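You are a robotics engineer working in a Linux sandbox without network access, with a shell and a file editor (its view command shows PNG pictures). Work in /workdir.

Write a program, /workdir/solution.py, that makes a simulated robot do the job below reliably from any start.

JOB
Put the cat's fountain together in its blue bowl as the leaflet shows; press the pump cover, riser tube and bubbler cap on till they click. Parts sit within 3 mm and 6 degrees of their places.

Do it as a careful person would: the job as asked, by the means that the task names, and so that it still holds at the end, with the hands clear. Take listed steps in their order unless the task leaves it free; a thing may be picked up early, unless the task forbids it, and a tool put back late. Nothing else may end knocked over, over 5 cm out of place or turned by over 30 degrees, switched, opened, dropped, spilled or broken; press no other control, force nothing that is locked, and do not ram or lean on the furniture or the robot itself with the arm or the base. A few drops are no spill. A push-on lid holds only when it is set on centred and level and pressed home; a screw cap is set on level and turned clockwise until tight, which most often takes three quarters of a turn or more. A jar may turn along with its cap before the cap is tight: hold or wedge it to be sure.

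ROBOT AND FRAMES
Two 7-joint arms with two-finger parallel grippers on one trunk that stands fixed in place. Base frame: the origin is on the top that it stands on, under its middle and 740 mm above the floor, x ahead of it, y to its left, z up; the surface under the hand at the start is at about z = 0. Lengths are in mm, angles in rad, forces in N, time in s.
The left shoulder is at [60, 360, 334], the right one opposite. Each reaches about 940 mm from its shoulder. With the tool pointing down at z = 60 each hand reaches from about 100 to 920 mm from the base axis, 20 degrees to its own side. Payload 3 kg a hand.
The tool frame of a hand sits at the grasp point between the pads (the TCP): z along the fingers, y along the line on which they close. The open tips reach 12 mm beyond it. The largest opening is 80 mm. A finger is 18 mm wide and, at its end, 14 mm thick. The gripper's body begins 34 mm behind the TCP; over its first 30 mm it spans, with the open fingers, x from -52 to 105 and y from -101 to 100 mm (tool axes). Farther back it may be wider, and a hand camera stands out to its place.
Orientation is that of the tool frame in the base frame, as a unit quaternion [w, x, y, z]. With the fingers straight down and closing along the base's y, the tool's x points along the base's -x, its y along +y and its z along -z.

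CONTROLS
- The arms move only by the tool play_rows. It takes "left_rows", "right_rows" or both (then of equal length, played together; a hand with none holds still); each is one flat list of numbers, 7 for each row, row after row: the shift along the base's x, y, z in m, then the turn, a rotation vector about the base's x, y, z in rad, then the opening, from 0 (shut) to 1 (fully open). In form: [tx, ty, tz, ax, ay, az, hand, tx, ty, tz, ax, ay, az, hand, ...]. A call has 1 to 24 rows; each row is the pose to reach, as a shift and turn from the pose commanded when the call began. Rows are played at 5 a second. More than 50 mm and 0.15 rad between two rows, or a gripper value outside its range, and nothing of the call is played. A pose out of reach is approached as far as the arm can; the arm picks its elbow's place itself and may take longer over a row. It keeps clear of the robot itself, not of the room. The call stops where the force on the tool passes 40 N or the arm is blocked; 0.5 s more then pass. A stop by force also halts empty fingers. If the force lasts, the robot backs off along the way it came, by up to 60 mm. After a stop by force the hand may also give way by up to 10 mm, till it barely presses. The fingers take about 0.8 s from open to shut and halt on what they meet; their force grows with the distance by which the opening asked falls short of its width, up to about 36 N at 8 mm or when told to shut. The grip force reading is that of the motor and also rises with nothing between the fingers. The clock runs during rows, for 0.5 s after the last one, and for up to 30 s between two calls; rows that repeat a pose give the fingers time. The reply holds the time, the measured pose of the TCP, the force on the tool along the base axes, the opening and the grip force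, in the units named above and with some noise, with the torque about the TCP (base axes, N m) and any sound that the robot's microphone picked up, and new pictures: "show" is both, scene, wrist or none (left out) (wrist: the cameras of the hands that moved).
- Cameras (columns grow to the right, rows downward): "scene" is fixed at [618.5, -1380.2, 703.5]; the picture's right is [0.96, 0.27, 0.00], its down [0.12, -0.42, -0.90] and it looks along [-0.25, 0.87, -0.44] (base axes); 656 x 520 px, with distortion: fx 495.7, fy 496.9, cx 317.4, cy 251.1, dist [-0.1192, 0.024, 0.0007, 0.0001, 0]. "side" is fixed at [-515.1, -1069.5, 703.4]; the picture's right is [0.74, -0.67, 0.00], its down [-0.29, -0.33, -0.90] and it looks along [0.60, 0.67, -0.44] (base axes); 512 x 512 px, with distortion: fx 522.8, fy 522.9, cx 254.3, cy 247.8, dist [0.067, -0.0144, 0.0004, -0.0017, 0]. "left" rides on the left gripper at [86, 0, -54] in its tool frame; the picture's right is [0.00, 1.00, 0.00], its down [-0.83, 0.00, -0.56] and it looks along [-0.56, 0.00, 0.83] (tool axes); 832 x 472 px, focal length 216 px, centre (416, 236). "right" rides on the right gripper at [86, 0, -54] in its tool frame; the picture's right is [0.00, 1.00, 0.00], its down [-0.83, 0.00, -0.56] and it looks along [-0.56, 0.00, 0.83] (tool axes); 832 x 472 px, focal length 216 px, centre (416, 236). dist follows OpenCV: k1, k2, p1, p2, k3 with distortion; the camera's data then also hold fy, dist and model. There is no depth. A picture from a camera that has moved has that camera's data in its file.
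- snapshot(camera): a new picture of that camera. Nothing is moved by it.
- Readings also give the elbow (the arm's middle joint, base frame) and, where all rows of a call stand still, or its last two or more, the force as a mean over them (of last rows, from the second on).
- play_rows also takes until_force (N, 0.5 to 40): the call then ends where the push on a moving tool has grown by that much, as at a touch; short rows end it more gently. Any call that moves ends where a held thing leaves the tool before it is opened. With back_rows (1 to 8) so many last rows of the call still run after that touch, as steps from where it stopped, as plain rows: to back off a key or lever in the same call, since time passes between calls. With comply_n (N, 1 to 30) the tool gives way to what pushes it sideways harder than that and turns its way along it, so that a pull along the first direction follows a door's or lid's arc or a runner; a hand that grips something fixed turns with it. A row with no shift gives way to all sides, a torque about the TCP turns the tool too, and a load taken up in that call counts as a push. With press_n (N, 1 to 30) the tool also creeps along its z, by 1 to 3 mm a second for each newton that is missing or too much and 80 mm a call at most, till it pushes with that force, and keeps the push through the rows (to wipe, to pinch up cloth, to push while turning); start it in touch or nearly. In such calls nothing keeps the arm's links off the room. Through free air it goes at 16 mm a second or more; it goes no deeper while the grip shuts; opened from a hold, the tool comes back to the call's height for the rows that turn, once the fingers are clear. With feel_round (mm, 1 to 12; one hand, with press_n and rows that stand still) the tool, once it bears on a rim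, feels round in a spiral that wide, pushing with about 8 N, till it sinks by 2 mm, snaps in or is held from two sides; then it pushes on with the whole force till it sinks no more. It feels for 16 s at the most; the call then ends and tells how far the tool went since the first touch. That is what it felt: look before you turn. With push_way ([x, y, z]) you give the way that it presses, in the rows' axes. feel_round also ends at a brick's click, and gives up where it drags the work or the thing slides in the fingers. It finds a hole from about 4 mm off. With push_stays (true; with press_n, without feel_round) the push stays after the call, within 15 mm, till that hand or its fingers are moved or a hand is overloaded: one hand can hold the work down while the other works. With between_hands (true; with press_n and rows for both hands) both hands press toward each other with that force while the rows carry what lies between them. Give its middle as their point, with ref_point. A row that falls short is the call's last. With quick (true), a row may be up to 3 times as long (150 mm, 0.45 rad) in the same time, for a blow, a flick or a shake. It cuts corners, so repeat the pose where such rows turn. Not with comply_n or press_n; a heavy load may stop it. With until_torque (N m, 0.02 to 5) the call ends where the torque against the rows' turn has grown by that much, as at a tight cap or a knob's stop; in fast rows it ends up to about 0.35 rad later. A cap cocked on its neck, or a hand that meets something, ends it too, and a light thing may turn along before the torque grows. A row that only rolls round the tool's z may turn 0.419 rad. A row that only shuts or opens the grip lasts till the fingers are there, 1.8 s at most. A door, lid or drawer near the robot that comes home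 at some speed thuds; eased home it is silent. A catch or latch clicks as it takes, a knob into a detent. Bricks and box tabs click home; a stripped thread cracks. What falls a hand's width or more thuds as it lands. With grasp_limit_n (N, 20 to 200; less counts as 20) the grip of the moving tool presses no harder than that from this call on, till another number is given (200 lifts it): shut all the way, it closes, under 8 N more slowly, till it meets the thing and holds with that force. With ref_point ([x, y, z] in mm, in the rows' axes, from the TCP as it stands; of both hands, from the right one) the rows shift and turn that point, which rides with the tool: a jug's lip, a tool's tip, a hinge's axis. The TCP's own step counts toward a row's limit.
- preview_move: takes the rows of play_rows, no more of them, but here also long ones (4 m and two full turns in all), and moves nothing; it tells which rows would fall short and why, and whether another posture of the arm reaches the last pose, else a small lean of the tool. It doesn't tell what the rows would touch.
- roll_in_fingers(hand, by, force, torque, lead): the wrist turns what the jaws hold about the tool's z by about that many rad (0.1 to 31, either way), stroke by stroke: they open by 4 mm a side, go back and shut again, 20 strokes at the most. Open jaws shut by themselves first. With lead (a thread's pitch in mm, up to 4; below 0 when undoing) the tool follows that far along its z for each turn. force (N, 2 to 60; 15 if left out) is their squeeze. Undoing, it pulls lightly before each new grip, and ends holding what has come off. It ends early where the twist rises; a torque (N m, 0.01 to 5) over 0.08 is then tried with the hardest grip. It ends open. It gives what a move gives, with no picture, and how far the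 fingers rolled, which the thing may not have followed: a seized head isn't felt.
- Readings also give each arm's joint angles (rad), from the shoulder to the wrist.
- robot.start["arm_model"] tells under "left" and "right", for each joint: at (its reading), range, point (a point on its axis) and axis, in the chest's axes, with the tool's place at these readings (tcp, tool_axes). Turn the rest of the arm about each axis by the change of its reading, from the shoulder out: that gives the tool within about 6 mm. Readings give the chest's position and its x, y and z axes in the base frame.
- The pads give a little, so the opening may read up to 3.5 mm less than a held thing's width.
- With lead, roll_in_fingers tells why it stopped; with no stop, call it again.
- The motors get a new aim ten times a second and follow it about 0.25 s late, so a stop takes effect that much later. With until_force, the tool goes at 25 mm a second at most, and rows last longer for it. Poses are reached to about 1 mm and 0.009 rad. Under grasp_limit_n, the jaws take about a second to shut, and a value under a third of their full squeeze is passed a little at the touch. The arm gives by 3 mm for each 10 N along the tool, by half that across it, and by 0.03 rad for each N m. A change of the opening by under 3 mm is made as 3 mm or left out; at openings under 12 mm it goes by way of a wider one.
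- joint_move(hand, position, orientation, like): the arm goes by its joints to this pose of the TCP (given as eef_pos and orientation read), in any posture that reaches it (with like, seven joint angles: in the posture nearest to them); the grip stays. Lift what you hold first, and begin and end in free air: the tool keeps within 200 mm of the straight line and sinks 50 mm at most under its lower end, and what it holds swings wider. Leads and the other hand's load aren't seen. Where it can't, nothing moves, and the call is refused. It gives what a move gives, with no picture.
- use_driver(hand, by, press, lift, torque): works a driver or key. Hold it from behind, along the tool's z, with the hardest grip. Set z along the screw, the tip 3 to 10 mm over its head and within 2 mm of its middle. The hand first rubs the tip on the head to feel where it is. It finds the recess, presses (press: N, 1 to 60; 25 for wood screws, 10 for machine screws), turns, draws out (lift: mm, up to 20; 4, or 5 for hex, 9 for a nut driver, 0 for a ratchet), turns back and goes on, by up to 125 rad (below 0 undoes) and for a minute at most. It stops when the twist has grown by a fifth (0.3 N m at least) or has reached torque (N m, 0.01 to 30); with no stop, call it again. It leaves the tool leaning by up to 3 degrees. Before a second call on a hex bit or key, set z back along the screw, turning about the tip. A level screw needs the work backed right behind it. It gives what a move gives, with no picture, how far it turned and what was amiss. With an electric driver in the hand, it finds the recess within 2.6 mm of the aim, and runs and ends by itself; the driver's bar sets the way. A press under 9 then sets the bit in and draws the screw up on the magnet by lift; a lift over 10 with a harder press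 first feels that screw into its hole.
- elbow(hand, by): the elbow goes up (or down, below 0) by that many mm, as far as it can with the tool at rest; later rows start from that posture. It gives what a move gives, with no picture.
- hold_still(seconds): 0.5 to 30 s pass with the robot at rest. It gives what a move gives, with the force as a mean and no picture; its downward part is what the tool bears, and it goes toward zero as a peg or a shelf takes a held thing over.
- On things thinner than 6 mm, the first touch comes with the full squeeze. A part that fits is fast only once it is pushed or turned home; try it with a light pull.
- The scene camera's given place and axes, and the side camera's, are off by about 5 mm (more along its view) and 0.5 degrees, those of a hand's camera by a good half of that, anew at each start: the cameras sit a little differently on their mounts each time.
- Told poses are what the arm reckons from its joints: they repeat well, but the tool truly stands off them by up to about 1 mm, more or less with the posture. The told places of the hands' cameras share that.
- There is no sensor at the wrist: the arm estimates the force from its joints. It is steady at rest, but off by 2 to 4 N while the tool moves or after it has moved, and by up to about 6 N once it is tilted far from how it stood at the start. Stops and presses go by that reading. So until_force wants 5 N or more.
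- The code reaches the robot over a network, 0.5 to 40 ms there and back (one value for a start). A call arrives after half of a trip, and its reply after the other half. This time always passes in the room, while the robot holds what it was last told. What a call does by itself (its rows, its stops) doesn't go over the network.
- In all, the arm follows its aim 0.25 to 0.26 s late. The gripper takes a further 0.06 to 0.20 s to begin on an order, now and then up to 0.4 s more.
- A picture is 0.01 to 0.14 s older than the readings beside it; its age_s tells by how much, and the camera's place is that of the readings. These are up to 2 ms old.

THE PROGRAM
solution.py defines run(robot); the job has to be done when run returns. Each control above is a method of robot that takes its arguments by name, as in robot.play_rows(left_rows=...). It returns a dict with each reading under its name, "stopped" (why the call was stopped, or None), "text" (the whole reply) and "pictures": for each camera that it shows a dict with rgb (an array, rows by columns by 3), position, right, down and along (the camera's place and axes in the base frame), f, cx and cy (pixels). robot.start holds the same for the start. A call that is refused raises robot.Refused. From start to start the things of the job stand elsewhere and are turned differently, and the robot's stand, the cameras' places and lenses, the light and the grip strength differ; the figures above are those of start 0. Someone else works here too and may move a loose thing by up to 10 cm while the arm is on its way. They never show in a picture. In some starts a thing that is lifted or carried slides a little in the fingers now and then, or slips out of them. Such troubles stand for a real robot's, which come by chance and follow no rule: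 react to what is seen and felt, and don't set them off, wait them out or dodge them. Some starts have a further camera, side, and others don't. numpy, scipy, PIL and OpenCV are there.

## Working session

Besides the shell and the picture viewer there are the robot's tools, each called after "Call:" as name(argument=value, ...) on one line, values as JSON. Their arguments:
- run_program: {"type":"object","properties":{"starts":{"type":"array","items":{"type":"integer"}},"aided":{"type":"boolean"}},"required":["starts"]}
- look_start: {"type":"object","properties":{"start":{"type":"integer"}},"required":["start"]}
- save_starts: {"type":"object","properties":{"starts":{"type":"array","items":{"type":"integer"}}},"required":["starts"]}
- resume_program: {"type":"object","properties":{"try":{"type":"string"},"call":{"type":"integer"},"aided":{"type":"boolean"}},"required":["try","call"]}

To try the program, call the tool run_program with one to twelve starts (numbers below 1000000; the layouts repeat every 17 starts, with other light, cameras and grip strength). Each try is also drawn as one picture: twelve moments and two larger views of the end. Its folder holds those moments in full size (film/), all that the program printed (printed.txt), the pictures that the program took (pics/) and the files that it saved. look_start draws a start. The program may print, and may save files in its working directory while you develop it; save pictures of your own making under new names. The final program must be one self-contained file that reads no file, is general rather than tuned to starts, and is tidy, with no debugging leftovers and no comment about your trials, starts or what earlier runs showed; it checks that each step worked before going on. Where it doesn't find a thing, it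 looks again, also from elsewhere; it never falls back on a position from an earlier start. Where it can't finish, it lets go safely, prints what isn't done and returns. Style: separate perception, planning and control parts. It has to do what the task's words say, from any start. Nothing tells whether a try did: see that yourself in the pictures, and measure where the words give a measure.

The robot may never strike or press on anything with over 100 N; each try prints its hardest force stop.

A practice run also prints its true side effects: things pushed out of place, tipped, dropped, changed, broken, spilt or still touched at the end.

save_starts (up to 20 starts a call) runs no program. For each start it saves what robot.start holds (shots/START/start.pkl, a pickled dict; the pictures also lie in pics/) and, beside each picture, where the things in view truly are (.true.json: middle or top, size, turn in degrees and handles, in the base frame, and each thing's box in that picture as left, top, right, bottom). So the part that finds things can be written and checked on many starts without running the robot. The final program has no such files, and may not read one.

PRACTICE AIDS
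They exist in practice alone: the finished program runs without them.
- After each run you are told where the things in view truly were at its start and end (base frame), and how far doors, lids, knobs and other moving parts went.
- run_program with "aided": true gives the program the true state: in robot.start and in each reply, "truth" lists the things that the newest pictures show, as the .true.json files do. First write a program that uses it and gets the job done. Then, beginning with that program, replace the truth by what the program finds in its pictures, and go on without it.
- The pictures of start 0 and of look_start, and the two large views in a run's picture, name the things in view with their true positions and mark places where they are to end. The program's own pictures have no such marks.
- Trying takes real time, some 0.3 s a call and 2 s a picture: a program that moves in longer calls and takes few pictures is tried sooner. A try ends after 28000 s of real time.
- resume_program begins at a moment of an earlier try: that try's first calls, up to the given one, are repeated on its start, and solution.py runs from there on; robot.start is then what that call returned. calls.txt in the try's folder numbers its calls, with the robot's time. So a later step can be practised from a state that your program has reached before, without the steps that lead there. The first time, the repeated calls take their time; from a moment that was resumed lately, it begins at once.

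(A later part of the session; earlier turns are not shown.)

```bash
cd /workdir && ls && wc -l src/*.py
```

```text
build.py
dev
kin.py
kin2.py
old
pics
runs
shots
solution.py
src
start0
tools_truth.py
  116 src/a_head.py
  232 src/b_shape.py
  114 src/c1_view.py
  123 src/c2_fit.py
  105 src/c3_survey.py
  208 src/d2_handling.py
  290 src/d_plan.py
   84 src/e_control.py
  331 src/f_job.py
 1603 total
```

```bash
cd /workdir && cat src/a_head.py src/b_shape.py
```

```text
"""Assemble the cat fountain in its bowl, in the order of the leaflet.

The right arm does the work and sees with its hand camera.  The file has five parts:
the catalogue of parts, perception, planning, control, and the job that ties them together.
Lengths are in mm, angles in rad and forces in N, in the base frame unless said otherwise.
"""
import re
from collections import Counter
from dataclasses import dataclass, field, replace
from itertools import islice

import cv2
import numpy as np
from scipy.ndimage import gaussian_filter, maximum_filter, minimum_filter
from scipy.optimize import differential_evolution, least_squares
from scipy.sparse.csgraph import dijkstra
from scipy.spatial.transform import Rotation

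UP = np.array([0.0, 0.0, 1.0])


class Trouble(Exception):
    """A step did not go as it should."""


def turn_about(axis, angle):
    """Rotation matrices about x, y or z (axis 0, 1, 2) for an angle or an array of angles."""
    angle = np.asarray(angle, float)
    i, j = (axis + 1) % 3, (axis + 2) % 3
    matrix = np.zeros(angle.shape + (3, 3))
    matrix[..., axis, axis] = 1.0
    matrix[..., i, i] = matrix[..., j, j] = np.cos(angle)
    matrix[..., j, i] = np.sin(angle)
    matrix[..., i, j] = -np.sin(angle)
    return matrix


def unit(vectors):
    return vectors / np.maximum(np.linalg.norm(vectors, axis=-1, keepdims=True), 1e-9)


def apart(points, place):
    """Level distance."""
    return np.linalg.norm((points - place)[..., :2], axis=-1)


def circle(radius, height, count=8):
    return turn_about(2, np.linspace(0, 2 * np.pi, count, endpoint=False)) @ (radius, 0, height)


def box_edges(low, high, spacing):
    """Points along the edges of a box."""
    ticks = [np.linspace(a, b, int((b - a) / spacing) + 2) for a, b in zip(low, high)]
    points = np.stack(np.meshgrid(*ticks), -1).reshape(-1, 3)
    on_face = np.isclose(points, low) | np.isclose(points, high)
    return points[on_face.sum(1) >= 2]


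@dataclass(frozen=True, eq=False)
class Pose:
    """A frame: its origin, and its axes as the columns of a matrix."""
    at: np.ndarray
    axes: np.ndarray = field(default_factory=lambda: np.eye(3))

    def to_outer(self, points):
        return np.asarray(points, float) @ self.axes.T + self.at

    def to_inner(self, points):
        return (np.asarray(points, float) - self.at) @ self.axes

    def carrying(self, inner):
        """The outer pose of a frame that is given in this one."""
        return Pose(self.to_outer(inner.at), self.axes @ inner.axes)

    def inverse(self):
        return Pose(-self.at @ self.axes, self.axes.T)

    def shifted(self, shift):
        return Pose(self.at + shift, self.axes)

    def moved(self, shift, turn):
        """Shifted, and turned about its own origin by a rotation vector, in outer axes."""
        return Pose(self.at + shift, Rotation.from_rotvec(turn).as_matrix() @ self.axes)

    def step_to(self, other):
        """The shift and the rotation vector that lead to another pose."""
        return other.at - self.at, Rotation.from_matrix(other.axes @ self.axes.T).as_rotvec()

    def line_to(self, other, spacing):
        """Poses along the straight way to another pose, without this one."""
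        shift, turn = self.step_to(other)
        count = int(max(np.linalg.norm(shift) / spacing, np.linalg.norm(turn) / 0.12)) + 1
        return [self.moved(shift * k / count, turn * k / count) for k in range(1, count + 1)]


def tool_axes(heading, lean=0.0, roll=0.0):
    """Axes of a tool that points down, with its camera looking along the heading.

    A positive lean swings the fingers towards the heading and lowers the camera;
    the roll then raises one end of the gripper's body.
    """
    return turn_about(2, heading) @ turn_about(1, np.pi - lean) @ turn_about(0, roll)


def heading_of(axes):
    """The heading of a tool, as tool_axes takes it."""
    return np.arctan2(-axes[0, 1], axes[1, 1])


def yaw_of(pose):
    """The heading of an upright frame."""
    return np.arctan2(pose.axes[1, 0], pose.axes[0, 0])


def upright(at, heading=0.0):
    return Pose(np.array(at, float), turn_about(2, heading))


# ======================================================================================
# The parts
# ======================================================================================

FULL_OPENING = 80.0
FINGER_TIP = 11.0
FINGER_HALF_WIDTH = 9.0
CAMERA_AT = np.array([86.0, 0.0, -54.0])
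CAMERA_ALONG = np.array([-0.56, 0.0, 0.83])
FINGER_BOXES = [((-9, 0, -6), (9, 14, FINGER_TIP)), ((-9, 8, -14), (9, 20, -6)), ((-10, 11, -36), (10, 26, -14))]


class Shape:
    """A solid of revolution, given by the (radius, height) corners of its section."""
    CELL = 0.25
    period = 0.0

    def __init__(self, *corners):
        self.body = self
        self.corners = np.array(corners, float)
        self.radius, self.height = self.corners.max(axis=0)
        cells = np.round(self.corners / self.CELL).astype(np.int32) + (0, 1)
        section = cv2.fillPoly(np.zeros(cells.max(axis=0)[::-1] + 2, np.uint8), [cells], 1)
        self.section = cv2.erode(section, np.ones((3, 3))) > 0

    def contains(self, points):
        rows, columns = self.section.shape
        out = np.hypot(points[..., 0], points[..., 1]) / self.CELL + 0.5
        up = points[..., 2] / self.CELL + 1.5
        return self.section[np.clip(up, 0, rows - 1).astype(int), np.minimum(out, columns - 1).astype(int)]

    def edges(self, eye, spacing):
        """Points on the creases and on the contour as seen from the eye, and their tangents."""
        points, tangents = [], []
        for (r, z), (next_r, next_z) in zip(self.corners, np.roll(self.corners, -1, axis=0)):
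            if r == 0:
                continue
            angles = np.linspace(0, 2 * np.pi, int(np.clip(6.3 * r / spacing, 8, 120)), endpoint=False)
            points.append(turn_about(2, angles) @ (r, 0, z))
            tangents.append(turn_about(2, angles)[:, :, 1])
            count = int(abs(next_z - z) / spacing)
            if count == 0:
                continue
            side = np.array([next_r - r, 0, next_z - z])
            cosine = (r + (eye[2] - z) * side[0] / side[2]) / max(np.hypot(*eye[:2]), 1e-6)
            if abs(cosine) < 1:
                line = (r, 0, z) + side * (np.arange(count)[:, None] + 0.5) / count
                for turn in turn_about(2, np.arctan2(eye[1], eye[0]) + np.arccos(cosine) * np.array([1, -1])):
                    points.append(line @ turn.T)
                    tangents.append(np.tile(turn @ unit(side), (count, 1)))
        return np.vstack(points), np.vstack(tangents)


class Block:
    """A box between two corners."""

    def __init__(self, low, high):
        self.low, self.high = np.array(low, float), np.array(high, float)

    def contains(self, points):
        return ((points > self.low + 0.2) & (points < self.high - 0.2)).all(-1)

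    def edges(self, eye, spacing):
        points = box_edges(self.low, self.high, spacing)
        along = ~(np.isclose(points, self.low) | np.isclose(points, self.high))
        return points[along.any(1)], along[along.any(1)].astype(float)


class Holes:
    """Small round holes in a level face."""

    def __init__(self, radius, centres):
        self.radius, self.centres = radius, np.array(centres, float)

    def contains(self, points):
        return np.zeros(points.shape[:-1], bool)

    def edges(self, eye, spacing):
        turns = turn_about(2, np.linspace(0, 2 * np.pi, int(np.clip(9 * self.radius / spacing, 4, 12)), endpoint=False))
        points = self.centres[:, None] + turns @ (self.radius, 0, 0)
        return points.reshape(-1, 3), np.tile(turns[:, :, 1], (len(self.centres), 1))


class Compound:
    """A round body with features that repeat about its axis."""

    def __init__(self, body, repeats, features):
        self.body, self.radius, self.height = body, body.radius, body.height
        self.period = 2 * np.pi / repeats
        self.members = [(body, upright((0, 0, 0)))] + [
            (shape, upright((0, 0, 0), self.period * k).carrying(pose))
            for shape, pose in features for k in range(repeats)]

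    def contains(self, points):
        return np.any([shape.contains(pose.to_inner(points)) for shape, pose in self.members], axis=0)

    def edges(self, eye, spacing):
        found = [(pose, *shape.edges(pose.to_inner(eye), spacing)) for shape, pose in self.members]
        return (np.vstack([pose.to_outer(points) for pose, points, _ in found]),
                np.vstack([tangents @ pose.axes.T for pose, _, tangents in found]))


def ring(inner, outer, bottom, top):
    return Shape((inner, bottom), (outer, bottom), (outer, top), (inner, top))


# Colours, against the white of the gripper: the middle and the spread of
# log(red / green), log(blue / green) and log(brightness).
WOOD = (0.31, -0.28, -0.9), (0.11, 0.13, 0.9)
BLUE = (-0.38, 0.20, -0.9), (0.15, 0.10, 0.7)
BLACK = (0.02, -0.02, -1.7), (0.09, 0.09, 0.45)
GREY = (0.01, 0.00, -0.75), (0.07, 0.07, 0.45)
WHITE = (0.03, -0.05, -0.3), (0.07, 0.08, 0.45)
STEEL = (0.03, -0.05, -0.5), (0.07, 0.08, 0.8)
GREEN = (-0.60, -0.08, -0.8), (0.25, 0.10, 0.6)
PINK = (0.47, 0.16, -0.5), (0.16, 0.09, 0.7)
YELLOW = (0.14, -1.00, -0.5), (0.10, 0.30, 0.5)


@dataclass(frozen=True, eq=False)
class Kind:
    """What a thing looks like; bulk lists the (radius, top) of the cylinders that cover it."""
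    name: str
    colour: tuple
    shape: Shape
    bulk: tuple


@dataclass(frozen=True, eq=False)
class Part(Kind):
    """A part of the fountain: how it is held, and where it ends in the bowl."""
    width: float          # between the pads
    tips: float           # height of the fingers' lowest point over its foot
    entry: float          # height of its foot over the table where the fit begins
    seat: float           # height of its foot over the table when it is home
    guide: Kind           # the fitted thing that shows where it goes
    leans: tuple = (0,)   # of the tool, in degrees, in the order of choice
    clicks: bool = False
    soft: bool = False

    @property
    def opening(self):
        return min(self.width + 16, FULL_OPENING)

    @property
    def rise(self):
        """How far above its grip the fingers are well clear of it."""
        return max(22.0, self.shape.height - self.tips + 12)

    def grip(self, lean):
        """The pose of the tool in the part's frame, for a lean in degrees."""
        lean = np.radians(lean)
        reach = FINGER_TIP * np.cos(lean) + FINGER_HALF_WIDTH * abs(np.sin(lean))
        return Pose((self.tips + reach) * UP, tool_axes(0.0, lean))

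    def slight_grip(self, lean, reach):
        """A high, leaning grip in which the fingers reach only so far past the part's axis."""
        sine, cosine = abs(np.sin(lean)), np.cos(lean)
        back = FINGER_TIP * sine + FINGER_HALF_WIDTH * cosine - reach
        lowest = self.tips + 3 - max(2 * FINGER_HALF_WIDTH * cosine - reach, 0) * sine / cosine
        return Pose(np.array([-back * np.sign(lean), 0, lowest + FINGER_TIP * cosine + FINGER_HALF_WIDTH * sine]),
                    tool_axes(0.0, lean))


@dataclass(frozen=True, eq=False)
class Thing:
    """A thing at a pose; support is the share of its edges that the pictures bore out."""
    kind: Kind
    pose: Pose
    support: float = 1.0

    @property
    def middle(self):
        return self.pose.to_outer(self.kind.shape.height / 2 * UP)

    @property
    def tilt(self):
        return np.arccos(np.clip(self.pose.axes[2, 2], -1, 1))

    def shifted(self, shift):
        return replace(self, pose=self.pose.shifted(shift))

    def overlaps(self, other):
        return apart(self.middle, other.middle) < self.kind.shape.radius + other.kind.shape.radius - 6


BOWL = Kind("bowl", BLUE,
            Shape((0, 0), (86, 0), (92, 10), (92, 57.6), (90.4, 60), (88.4, 60), (86.8, 58.8), (86.8, 36.2),
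                  (77.8, 36.2), (77.8, 6.2), (19.5, 6.2), (19.5, 12.2), (17.3, 12.2), (16.4, 11), (16.4, 6.2),
                  (0, 6.2)),
            bulk=((92, 60),))
STAND = Kind("impeller stand", WHITE, Shape((0, 0), (19, 0), (19, 4), (9, 4), (9, 11), (6.3, 11), (6.3, 4), (0, 4)),
             bulk=((19, 4), (9, 11)))
IN_STAND = upright((0, 0, 4))
WELL_AT = upright((55, 0, 0))
WELL_HOLES = Holes(2.7, [(0, 0, 3), *circle(12, 3, 6)])
RIB = Block((34, -1.2, 3), (85.5, 1.2, 6))
VANE = Block((2.6, -0.6, 18.2), (9.5, 0.6, 26.8))

MOTOR = Part("pump motor", BLACK,
             Shape((0, 0), (15, 0), (16, 1), (16, 18), (12.6, 18), (12.6, 21), (11.5, 22), (6.6, 22), (5.5, 20.8),
                   (5.5, 5.5), (0, 5.5)),
             bulk=((16, 22),), width=32, tips=11, entry=12, seat=6, guide=BOWL)
IMPELLER = Part("impeller", WHITE,
                Compound(Shape((0, 0), (5, 0), (5, 16.6), (9.3, 16.6), (9.3, 18.2), (2.7, 18.2), (2.7, 26.8),
                               (0, 26.8)), 6, [(VANE, upright((0, 0, 0)))]),
                bulk=((9.5, 27),), width=19, tips=18.5, entry=28, seat=11.5, guide=MOTOR, leans=(0, 10, 15))
COVER = Part("pump cover", GREY,
             Shape((13, 0), (16, 0), (16, 18), (15, 19), (6, 19), (6, 28), (5, 29), (3.9, 29), (3.9, 17), (13, 17)),
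             bulk=((16, 19), (6, 29)), width=32, tips=5, entry=28, seat=24, guide=MOTOR, clicks=True)
FOAM = Part("foam sleeve", BLACK, ring(20, 27.5, 0, 26),
            bulk=((27.5, 26),), width=55, tips=13, entry=12, seat=6, guide=BOWL, soft=True, leans=(0, -10))
RISER = Part("riser tube", WHITE,
             Shape((6, 0), (9, 0), (9, 62), (6.3, 62.4), (6.3, 69), (5.3, 70), (3.7, 70), (3.7, 10)),
             bulk=((9, 70),), width=18, tips=33, entry=53, seat=43, guide=COVER, clicks=True)
HOLDER = Part("filter holder", WHITE,
              Compound(Shape((17.4, 0), (86.5, 0), (86.5, 3), (21.1, 3), (21.1, 22), (17.4, 22)), 2,
                       [(ring(20.6, 24, 3, 9.5), WELL_AT), (WELL_HOLES, WELL_AT),
                        (RIB, upright((0, 0, 0), np.pi / 3)), (RIB, upright((0, 0, 0), -np.pi / 3))]),
              bulk=((86.5, 10), (21, 22)), width=42, tips=11.5, entry=60, seat=36, guide=BOWL, leans=(-47, -52))
CARTRIDGE = Part("charcoal cartridge", GREEN, Shape((0, 0), (19, 0), (20, 1), (20, 14.6), (17.3, 16), (0, 16)),
                 bulk=((20, 16),), width=40, tips=8.8, entry=46, seat=39, guide=HOLDER, leans=(15, 10, 20, 0))
DISC = Part("drinking disc", STEEL,
            Shape((9.4, 0), (17, 0), (17, 3), (84, 3), (81, 6), (14, 6), (14, 22), (9.4, 22)),
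            bulk=((84, 6), (14, 22)), width=28, tips=8, entry=105, seat=54, guide=RISER, leans=(-47, -52))
CUP = Part("spout cup", PINK, Shape((9.4, 0), (14.4, 0), (27, 17.3), (27, 28), (12, 22.6), (12, 28), (9.4, 28)),
           bulk=((27, 28),), width=54, tips=12, entry=105, seat=76, guide=DISC, leans=(0, -10, 10))
CAP = Part("bubbler cap", YELLOW, Shape((6.5, 0), (12, 0), (12, 12.3), (8, 16), (0, 16), (0, 10), (6.5, 10)),
           bulk=((12, 16),), width=24, tips=2.5, entry=113, seat=105, guide=CUP, clicks=True)
STEPS = [MOTOR, IMPELLER, COVER, FOAM, RISER, HOLDER, CARTRIDGE, CARTRIDGE, DISC, CUP, CAP]
```

```bash
cd /workdir && cat src/c1_view.py src/c2_fit.py src/c3_survey.py
```

```text
# ======================================================================================
# Perception
# ======================================================================================

def sample(image, pixels):
    """Values of an image at an array of (column, row) places."""
    flat = pixels.reshape(-1, 2).astype(np.float32)
    padded = np.vstack([flat, np.zeros((-len(flat) % 1000, 2), np.float32)]).reshape(-1, 1000, 2)
    values = cv2.remap(image, padded, None, cv2.INTER_CUBIC, borderMode=cv2.BORDER_REPLICATE)
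    return values.reshape(-1, image.shape[2])[:len(flat)].reshape(pixels.shape[:-1] + (-1,))


class View:
    """One picture of a hand camera, with the state of the hand that took it."""
    LAST_FREE_ROW = 412
    GRIPPER_BODY = np.s_[-30:-8, 250:-250]

    def __init__(self, picture, tool, opening, mount):
        axes = np.column_stack([picture["right"], picture["down"], picture["along"]])
        self.told = Pose(np.array(picture["position"], float), Rotation.from_matrix(axes).as_matrix())
        self.mount_at(mount)
        self.tool, self.opening = tool, opening
        self.focal, self.centre = picture["f"], np.array([picture["cx"], picture["cy"]]) - 0.5
        self.rgb = picture["rgb"].astype(np.float32)
        self.light = self.rgb ** 2
        smooth = cv2.GaussianBlur(self.rgb, (0, 0), 0.7)
        across, down = cv2.Sobel(smooth, -1, 1, 0) / 8, cv2.Sobel(smooth, -1, 0, 1) / 8
        energy = (across ** 2 + down ** 2).sum(-1)
        doubled_angle = ((across + 1j * down) ** 2).sum(-1)
        self.edge_field = (doubled_angle / (energy + 0.6 * cv2.blur(energy, (5, 5)) + 6)).astype(np.complex64)
        self.tint = None

    def mount_at(self, mount):
        """Place the camera by its true pose in its told one."""
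        self.camera = self.told.carrying(mount)

    def likeness(self, colour):
        """For each pixel, how near it comes to a colour: from 0 to 1."""
        if self.tint is None:
            smooth = cv2.GaussianBlur(self.rgb, (0, 0), 0.8) + 8
            red, green, blue = np.log(smooth / np.median(smooth[self.GRIPPER_BODY], axis=(0, 1))).transpose(2, 0, 1)
            self.tint = np.dstack([red - green, blue - green, (red + green + blue) / 3])
        middle, spread = np.float32(colour)
        return np.exp(-0.5 * (((self.tint - middle) / spread) ** 2).sum(-1))

    def read(self, image, pixels):
        """The values of an image of the picture's size at the nearest pixels."""
        columns = np.clip(pixels[..., 0] + 0.5, 0, image.shape[1] - 1).astype(int)
        rows = np.clip(pixels[..., 1] + 0.5, 0, image.shape[0] - 1).astype(int)
        return image[rows, columns]

    def pixels(self, points_in_camera):
        return points_in_camera[..., :2] / np.maximum(points_in_camera[..., 2:], 1) * self.focal + self.centre

    def project(self, points):
        return self.pixels(self.camera.to_inner(points))

    def in_frame(self, pixels):
        return ((pixels > 3) & (pixels < (self.rgb.shape[1] - 4, self.LAST_FREE_ROW))).all(-1)

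    def in_sight(self, points, solids=()):
        """Which points are in the picture, hidden neither by the fingers nor by any (shape, pose)."""
        seen = self.in_frame(self.project(points))
        ranges = np.linalg.norm(points - self.camera.at, axis=1)
        rays = (points - self.camera.at) / ranges[:, None]
        eye, slopes = self.tool.to_inner(self.camera.at), rays @ self.tool.axes + 1e-9
        for low, high in FINGER_BOXES:
            box = np.array([low, high]) + (0, self.opening / 2, 0) + [[-1.5], [1.5]]
            for corners in (box, box * (1, -1, 1)):
                crossings = (corners[:, None] - eye) / slopes
                seen &= crossings.min(0).max(1) > np.minimum(crossings.max(0).min(1), ranges)
        for shape, pose in solids:
            size = np.hypot(shape.radius, shape.height / 2)
            middle = pose.to_outer(shape.height / 2 * UP) - self.camera.at
            near = seen & (np.linalg.norm(np.cross(rays, middle), axis=1) < size)
            steps = np.minimum((rays[near] @ middle)[:, None] + np.arange(-size, size, 1.0), ranges[near, None] - 0.3)
            along = np.float32(rays[near] @ pose.axes)[:, None] * np.maximum(steps, 0, dtype=np.float32)[..., None]
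            seen[near] = ~shape.contains(np.float32(pose.to_inner(self.camera.at)) + along).any(1)
        return seen

    def edges_of(self, shape, pose, others=(), spacing=3.0):
        """The visible edge points of a shape, some pixels apart, and their tangents; in its frame."""
        eye = pose.to_inner(self.camera.at)
        points, tangents = shape.edges(eye, spacing * np.linalg.norm(eye) / self.focal)
        solids = [(shape, pose)] + [(other.kind.shape.body, other.pose) for other in others]
        seen = self.in_sight(pose.to_outer(points), solids)
        return points[seen], tangents[seen]

    def normals(self, points, tangents):
        """The pixels of edge points, and the direction across the edge there."""
        pixels = self.project(points)
        along = unit(self.project(points + 0.1 * tangents) - pixels)
        return pixels, along[:, ::-1] * (1, -1)

    def edge_match(self, pixels, normals):
        """How well the picture has edges at these pixels, across these normals: from -1 to 1."""
        return (self.read(self.edge_field, pixels) * (normals @ (1, -1j)) ** 2).real

    def nearest_edges(self, pixels, normals, reach):
        """How far along each normal the likeliest edge lies, and how distinct it is (0 to 1)."""
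        offsets = np.arange(-reach - 1, reach + 1.01, 0.25)
        line = pixels[:, None] + normals[:, None] * offsets[:, None]
        light = sum(sample(self.light, line + k * normals[:, None, ::-1] * (1, -1)) for k in (-1, 0, 1)) / 3
        level = np.sqrt(np.maximum(light, 1)).mean(axis=1, keepdims=True)
        contrast = np.linalg.norm((light[:, 4:] - light[:, :-4]) / (2 * level + 10), axis=-1)
        before, peak, after = contrast[:, :-2], contrast[:, 1:-1], contrast[:, 2:]
        offsets = offsets[3:-3]
        merit = peak * ((peak > before) & (peak >= after)) * np.exp(-(offsets / reach) ** 2)
        best = np.arange(len(pixels)), merit.argmax(1)
        nudge = (after - before)[best] / np.maximum(2 * (2 * peak - before - after)[best], 1e-6)
        distinct = peak[best] ** 2 / (peak[best] ** 2 + 50) * (merit[best] > 0)
        return offsets[best[1]] + 0.25 * np.clip(nudge, -1, 1), distinct


def nudged(pose, change):
    """A pose after a shift (mm) and a turn (hundredths of a rad) in its own axes."""
    return pose.carrying(Pose(change[:3], Rotation.from_rotvec(change[3:] / 100).as_matrix()))


def best_shift(views, shape, pose, spans, others):
    """The best edge match among the shifts of a pose along the base's axes: (match, pose)."""
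    nearest = min(np.linalg.norm(pose.at - view.camera.at) / view.focal for view in views)
    volume = np.prod([2 * span for span in spans if span])
    step = max(1.2 * nearest, (volume / 6000) ** (1 / max(np.count_nonzero(spans), 1)))
    ticks = [step * np.arange(-int(span / step), int(span / step) + 1) for span in spans]
    shifts = np.stack(np.meshgrid(*ticks), -1).reshape(-1, 3)
    total, count = np.zeros(len(shifts)), 8
    for view in views:
        points, tangents = view.edges_of(shape, pose, others, spacing=4.0)
        every = len(points) // 250 + 1
        points, tangents = pose.to_outer(points[::every]), tangents[::every] @ pose.axes.T
        moved = np.float32(view.camera.to_inner(points)) + np.float32(shifts @ view.camera.axes)[:, None]
        total += view.edge_match(view.pixels(moved), view.normals(points, tangents)[1]).sum(axis=1)
        count += len(points)
    return total.max() / count, pose.shifted(shifts[total.argmax()])


def best_turn(views, shape, pose):
    """The pose, turned about its own axis to where the shape's features match best."""
    turns = turn_about(2, np.arange(0, shape.period, 0.6 / shape.radius))
    total = np.zeros(len(turns))
    for view in views:
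        points, tangents = shape.edges(pose.to_inner(view.camera.at), 2.0 + shape.radius / 50)
        for k, turn in enumerate(turns):
            turned = pose.to_outer(points @ turn.T)
            pixels, normals = view.normals(turned, tangents @ (pose.axes @ turn).T)
            total[k] += view.edge_match(pixels, normals)[view.in_sight(turned)].sum()
    return Pose(pose.at, pose.axes @ turns[total.argmax()])


def settle(views, shape, place, spread, others=(), reaches=(3.0, 2.0, 1.5)):
    """Fit numbers so that the edges of a shape lie on those in the pictures.

    place(numbers, view) gives the poses of the camera and of the shape.  The numbers start at
    zero, with the given spread.  Returns them, and the share of edge points that fit.
    """
    numbers, stiffness = np.zeros(len(spread)), np.diag(np.maximum(spread, 1e-3) ** -2.0)
    for reach in reaches:
        found = []
        for view in views:
            view.camera, pose = place(numbers, view)
            points, tangents = view.edges_of(shape, pose, others, spacing=2.0)
            if len(points) < 12:
                continue
            pixels, normals = view.normals(pose.to_outer(points), tangents @ pose.axes.T)
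            tries = [place(numbers + step, view) for step in 0.01 * np.eye(len(spread))]
            moved = np.array([view.pixels(camera.to_inner(pose.to_outer(points))) for camera, pose in tries])
            found.append((((moved - pixels) * normals).sum(-1).T / 0.01, *view.nearest_edges(pixels, normals, reach)))
        if not found:
            return numbers, 0.0
        slopes, offsets, weights = map(np.concatenate, zip(*found))
        change = np.zeros(len(spread))
        for _ in range(6):
            trust = weights / (1 + (4 * (slopes @ change - offsets) / reach) ** 2)
            change = np.linalg.solve(slopes.T @ (slopes * trust[:, None]) + stiffness,
                                     slopes.T @ (trust * offsets) - stiffness @ numbers)
        numbers = numbers + change
    return numbers, float((weights * (np.abs(slopes @ change - offsets) < 0.7)).sum() / (len(weights) + 4))


def sight(views, guess, spans, spread, others=(), any_turn=False):
    """Search for a thing round its guessed pose, then fit it closely.

    spans is how far to search along the base's axes; spread is the trust in the outcome
    of that search: three shifts and two tilts, along and about those axes.
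    """
    shape = guess.kind.shape
    pose = best_shift(views, shape.body if any_turn else shape, guess.pose, spans, others)[1]
    if any_turn and shape.period:
        pose = best_shift(views, shape, best_turn(views, shape, pose), np.minimum(spans, 2.0), others)[1]

    def placed(numbers):
        spin = numbers[5] * pose.axes[:, 2]
        return pose.moved(numbers[:3], (np.r_[numbers[3:5], 0] + spin) / 100)

    numbers, support = settle(views, shape, lambda numbers, view: (view.camera, placed(numbers)),
                              np.r_[spread, 10 if shape.period else 0], others)
    return Thing(guess.kind, placed(numbers), support)


def calibrate(views, bowl):
    """The camera's true pose in its told one, and the bowl, from several views of the empty bowl."""
    loosely = [sight([view], bowl, (12, 12, 9), (3, 3, 3, 2, 2)).pose for view in views]
    marks = np.array([(0, 0, 6), (0, 0, 60)])
    spread = np.array([3, 3, 4, 0.6, 0.6, 0.6, 10, 10])

    def place(numbers, view):
        return nudged(view.told, numbers[:6]), bowl.pose.shifted(np.r_[numbers[6:], 0])

    def misfit(numbers):
        gaps = [camera.to_inner(pose.to_outer(marks)) - view.camera.to_inner(seen.to_outer(marks))
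                for view, seen in zip(views, loosely) for camera, pose in [place(numbers, view)]]
        return np.r_[np.ravel(gaps) / 0.4, numbers / spread]

    rough = least_squares(misfit, np.zeros(8), loss="soft_l1").x
    fine, support = settle(views, BOWL.shape, lambda numbers, view: place(rough + numbers, view), spread / 5)
    return nudged(Pose(np.zeros(3)), (rough + fine)[:6]), Thing(BOWL, place(rough + fine, views[0])[1], support)


STANDING = (2, 2, 0.2, 0, 0)
LEVEL = (2, 2, 1, 0, 0)
ADRIFT = (2, 2, 2, 3, 3)
SEEN = 0.42


def measurable(view, thing, others):
    """Whether enough of a thing should show in a picture to measure it."""
    return len(view.edges_of(thing.kind.shape, thing.pose, others, spacing=2.0)[0]) > 70


def track(view, guess, others):
    """Fit a thing that may have slid or tipped a little since it was last seen."""
    near = sight([view], guess, (1.5, 1.5, 1.5), ADRIFT, others)
    far = sight([view], guess, (7, 7, 9), ADRIFT, others)
    return far if far.support > near.support + 0.06 else near


def agreed(fits):
    """Of the fits to single pictures, the best pair that tells the same place, as one thing."""
    def backing(fit):
        return max((other.support for other in fits
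                    if other is not fit and np.linalg.norm(other.middle - fit.middle) < 5), default=0.0)

    best = max(fits, key=lambda fit: fit.support + 0.9 * backing(fit))
    return replace(best, support=(best.support + backing(best)) / 2)


class Survey:
    """Finds things on the table in several pictures from above."""
    STEP = 5.0
    FOUND = 0.5
    SURE = 0.7

    def __init__(self, views, foot):
        self.views = views
        eyes = np.array([view.camera.at[:2] for view in views])
        ticks = [np.arange(low, high, self.STEP) for low, high in zip(eyes.min(0) - 240, eyes.max(0) + 260)]
        self.places = np.stack(np.meshgrid(*ticks, [0.0], indexing="ij"), -1)[:, :, 0]
        self.wood = [view.likeness(WOOD) for view in views]
        self.bare = self._map(self.wood) > 0.3
        paper = ~self.bare & (self._map([view.likeness(WHITE) for view in views]) > 0.3)
        paper &= self.places[..., 0] > foot[0] + 200
        long_edge = minimum_filter(paper, (1, int(230 / self.STEP)), mode="constant")
        self.leaflet_x = self.places[long_edge, 0].min(initial=ticks[0][-1]) - self.STEP
        self.room = np.minimum(apart(self.places, foot) - 65, self.leaflet_x - self.places[..., 0])

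    def _map(self, images):
        """For each place on the table, the highest value in the pictures that show it."""
        places = self.places.reshape(-1, 3)
        values = [view.read(image, view.project(places)) * view.in_sight(places)
                  for view, image in zip(self.views, images)]
        return np.max(values, axis=0).reshape(self.places.shape[:2])

    def is_bare(self, place, radius, but):
        """Whether the table was seen bare round a place, apart from where the given things stood."""
        near = apart(self.places, place) < radius
        for thing in but:
            near &= apart(self.places, thing.middle) > thing.kind.shape.radius + 12
        return not near.any() or self.bare[near].mean() > 0.9

    def _colour_scores(self, kind):
        """How much each place looks like a thing of this colour with wood round it."""
        inside = np.vstack([circle(radius - 2.5, share * top, 6) for radius, top in kind.bulk for share in (0.2, 0.8)])
        outside = circle(kind.shape.radius + 14, 0)
        scores = []
        for view, wood in zip(self.views, self.wood):
            within, around = (view.read(image, view.project(self.places[..., None, :] + points)).mean(-1)
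                              for image, points in ((view.likeness(kind.colour), inside), (wood, outside)))
            scores.append(within * (0.25 + around) * view.in_frame(view.project(self.places)))
        return gaussian_filter(np.sort(scores, axis=0)[-3:].mean(axis=0), kind.shape.radius / 4 / self.STEP)

    def _nearest_views(self, place, known):
        """The three nearest views, those with a free line of sight first."""
        solids = [(other.kind.shape.body, other.pose) for other in known]
        return sorted(self.views, key=lambda view: np.linalg.norm(view.camera.at - place)
                      - 400 * view.in_sight(place + circle(15, 8), solids).mean())[:3]

    def check(self, guess, known, span=3.0):
        """What the nearest pictures make of a thing that is thought to be near a place."""
        return agreed([sight([view], guess, (span, span, 0), (2, 2, 0, 0, 0), known, True)
                       for view in self._nearest_views(guess.pose.at, known)])

    def _candidates(self, kind, known, wanted):
        """Upright things of a kind that the pictures bear out, each with its merit."""
        radius = kind.shape.radius
        scores = self._colour_scores(kind) * (self.room > radius - 5)
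        for other in known:
            scores *= apart(self.places, other.middle) > other.kind.shape.radius + radius - 12
        peaks = (scores == maximum_filter(scores, int(3 + radius / 4))) & (scores > 0.2 * scores.max())
        found = []
        for score, place in sorted(zip(scores[peaks], self.places[peaks]), key=lambda peak: -peak[0])[:14]:
            thing = self.check(Thing(kind, upright(place)), known, 9 + radius / 5)
            if thing.support > self.FOUND:
                found.append((thing.support + 0.5 * min(score, 0.5), thing))
            if sum(other.support > self.SURE for _, other in found) >= wanted:
                break
        return found

    def inventory(self, kinds, expected, fitted):
        """The loose things of these kinds: those that are still where expected, and those found anew."""
        found = [thing for thing in expected if self.check(thing, fitted).support > self.FOUND]
        missing = list((Counter(kinds) - Counter(thing.kind for thing in found)).elements())
        found += self.find([kind for kind in missing if kind is not IMPELLER], fitted + found)
        if IMPELLER in missing:
            in_stands = [self.check(Thing(IMPELLER, thing.pose.carrying(IN_STAND)), fitted + [thing])
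                         for thing in found if thing.kind is STAND]
            found += [thing for thing in in_stands if thing.support > 0.3] or self.find([IMPELLER], fitted + found)
        return found

    def find(self, kinds, known):
        """As many as can be found of the listed kinds of thing, the large ones first."""
        found, missing = [], list(kinds)
        for least, most in ((90, np.inf), (50, 90), (0, 50)):
            group = [kind for kind in dict.fromkeys(kinds) if least < kind.shape.radius <= most]
            offers = [offer for kind in group for offer in self._candidates(kind, known + found, kinds.count(kind))]
            for _, thing in sorted(offers, key=lambda offer: -offer[0]):
                if thing.kind in missing and not any(thing.overlaps(other) for other in found):
                    found.append(thing)
                    missing.remove(thing.kind)
        return found
```

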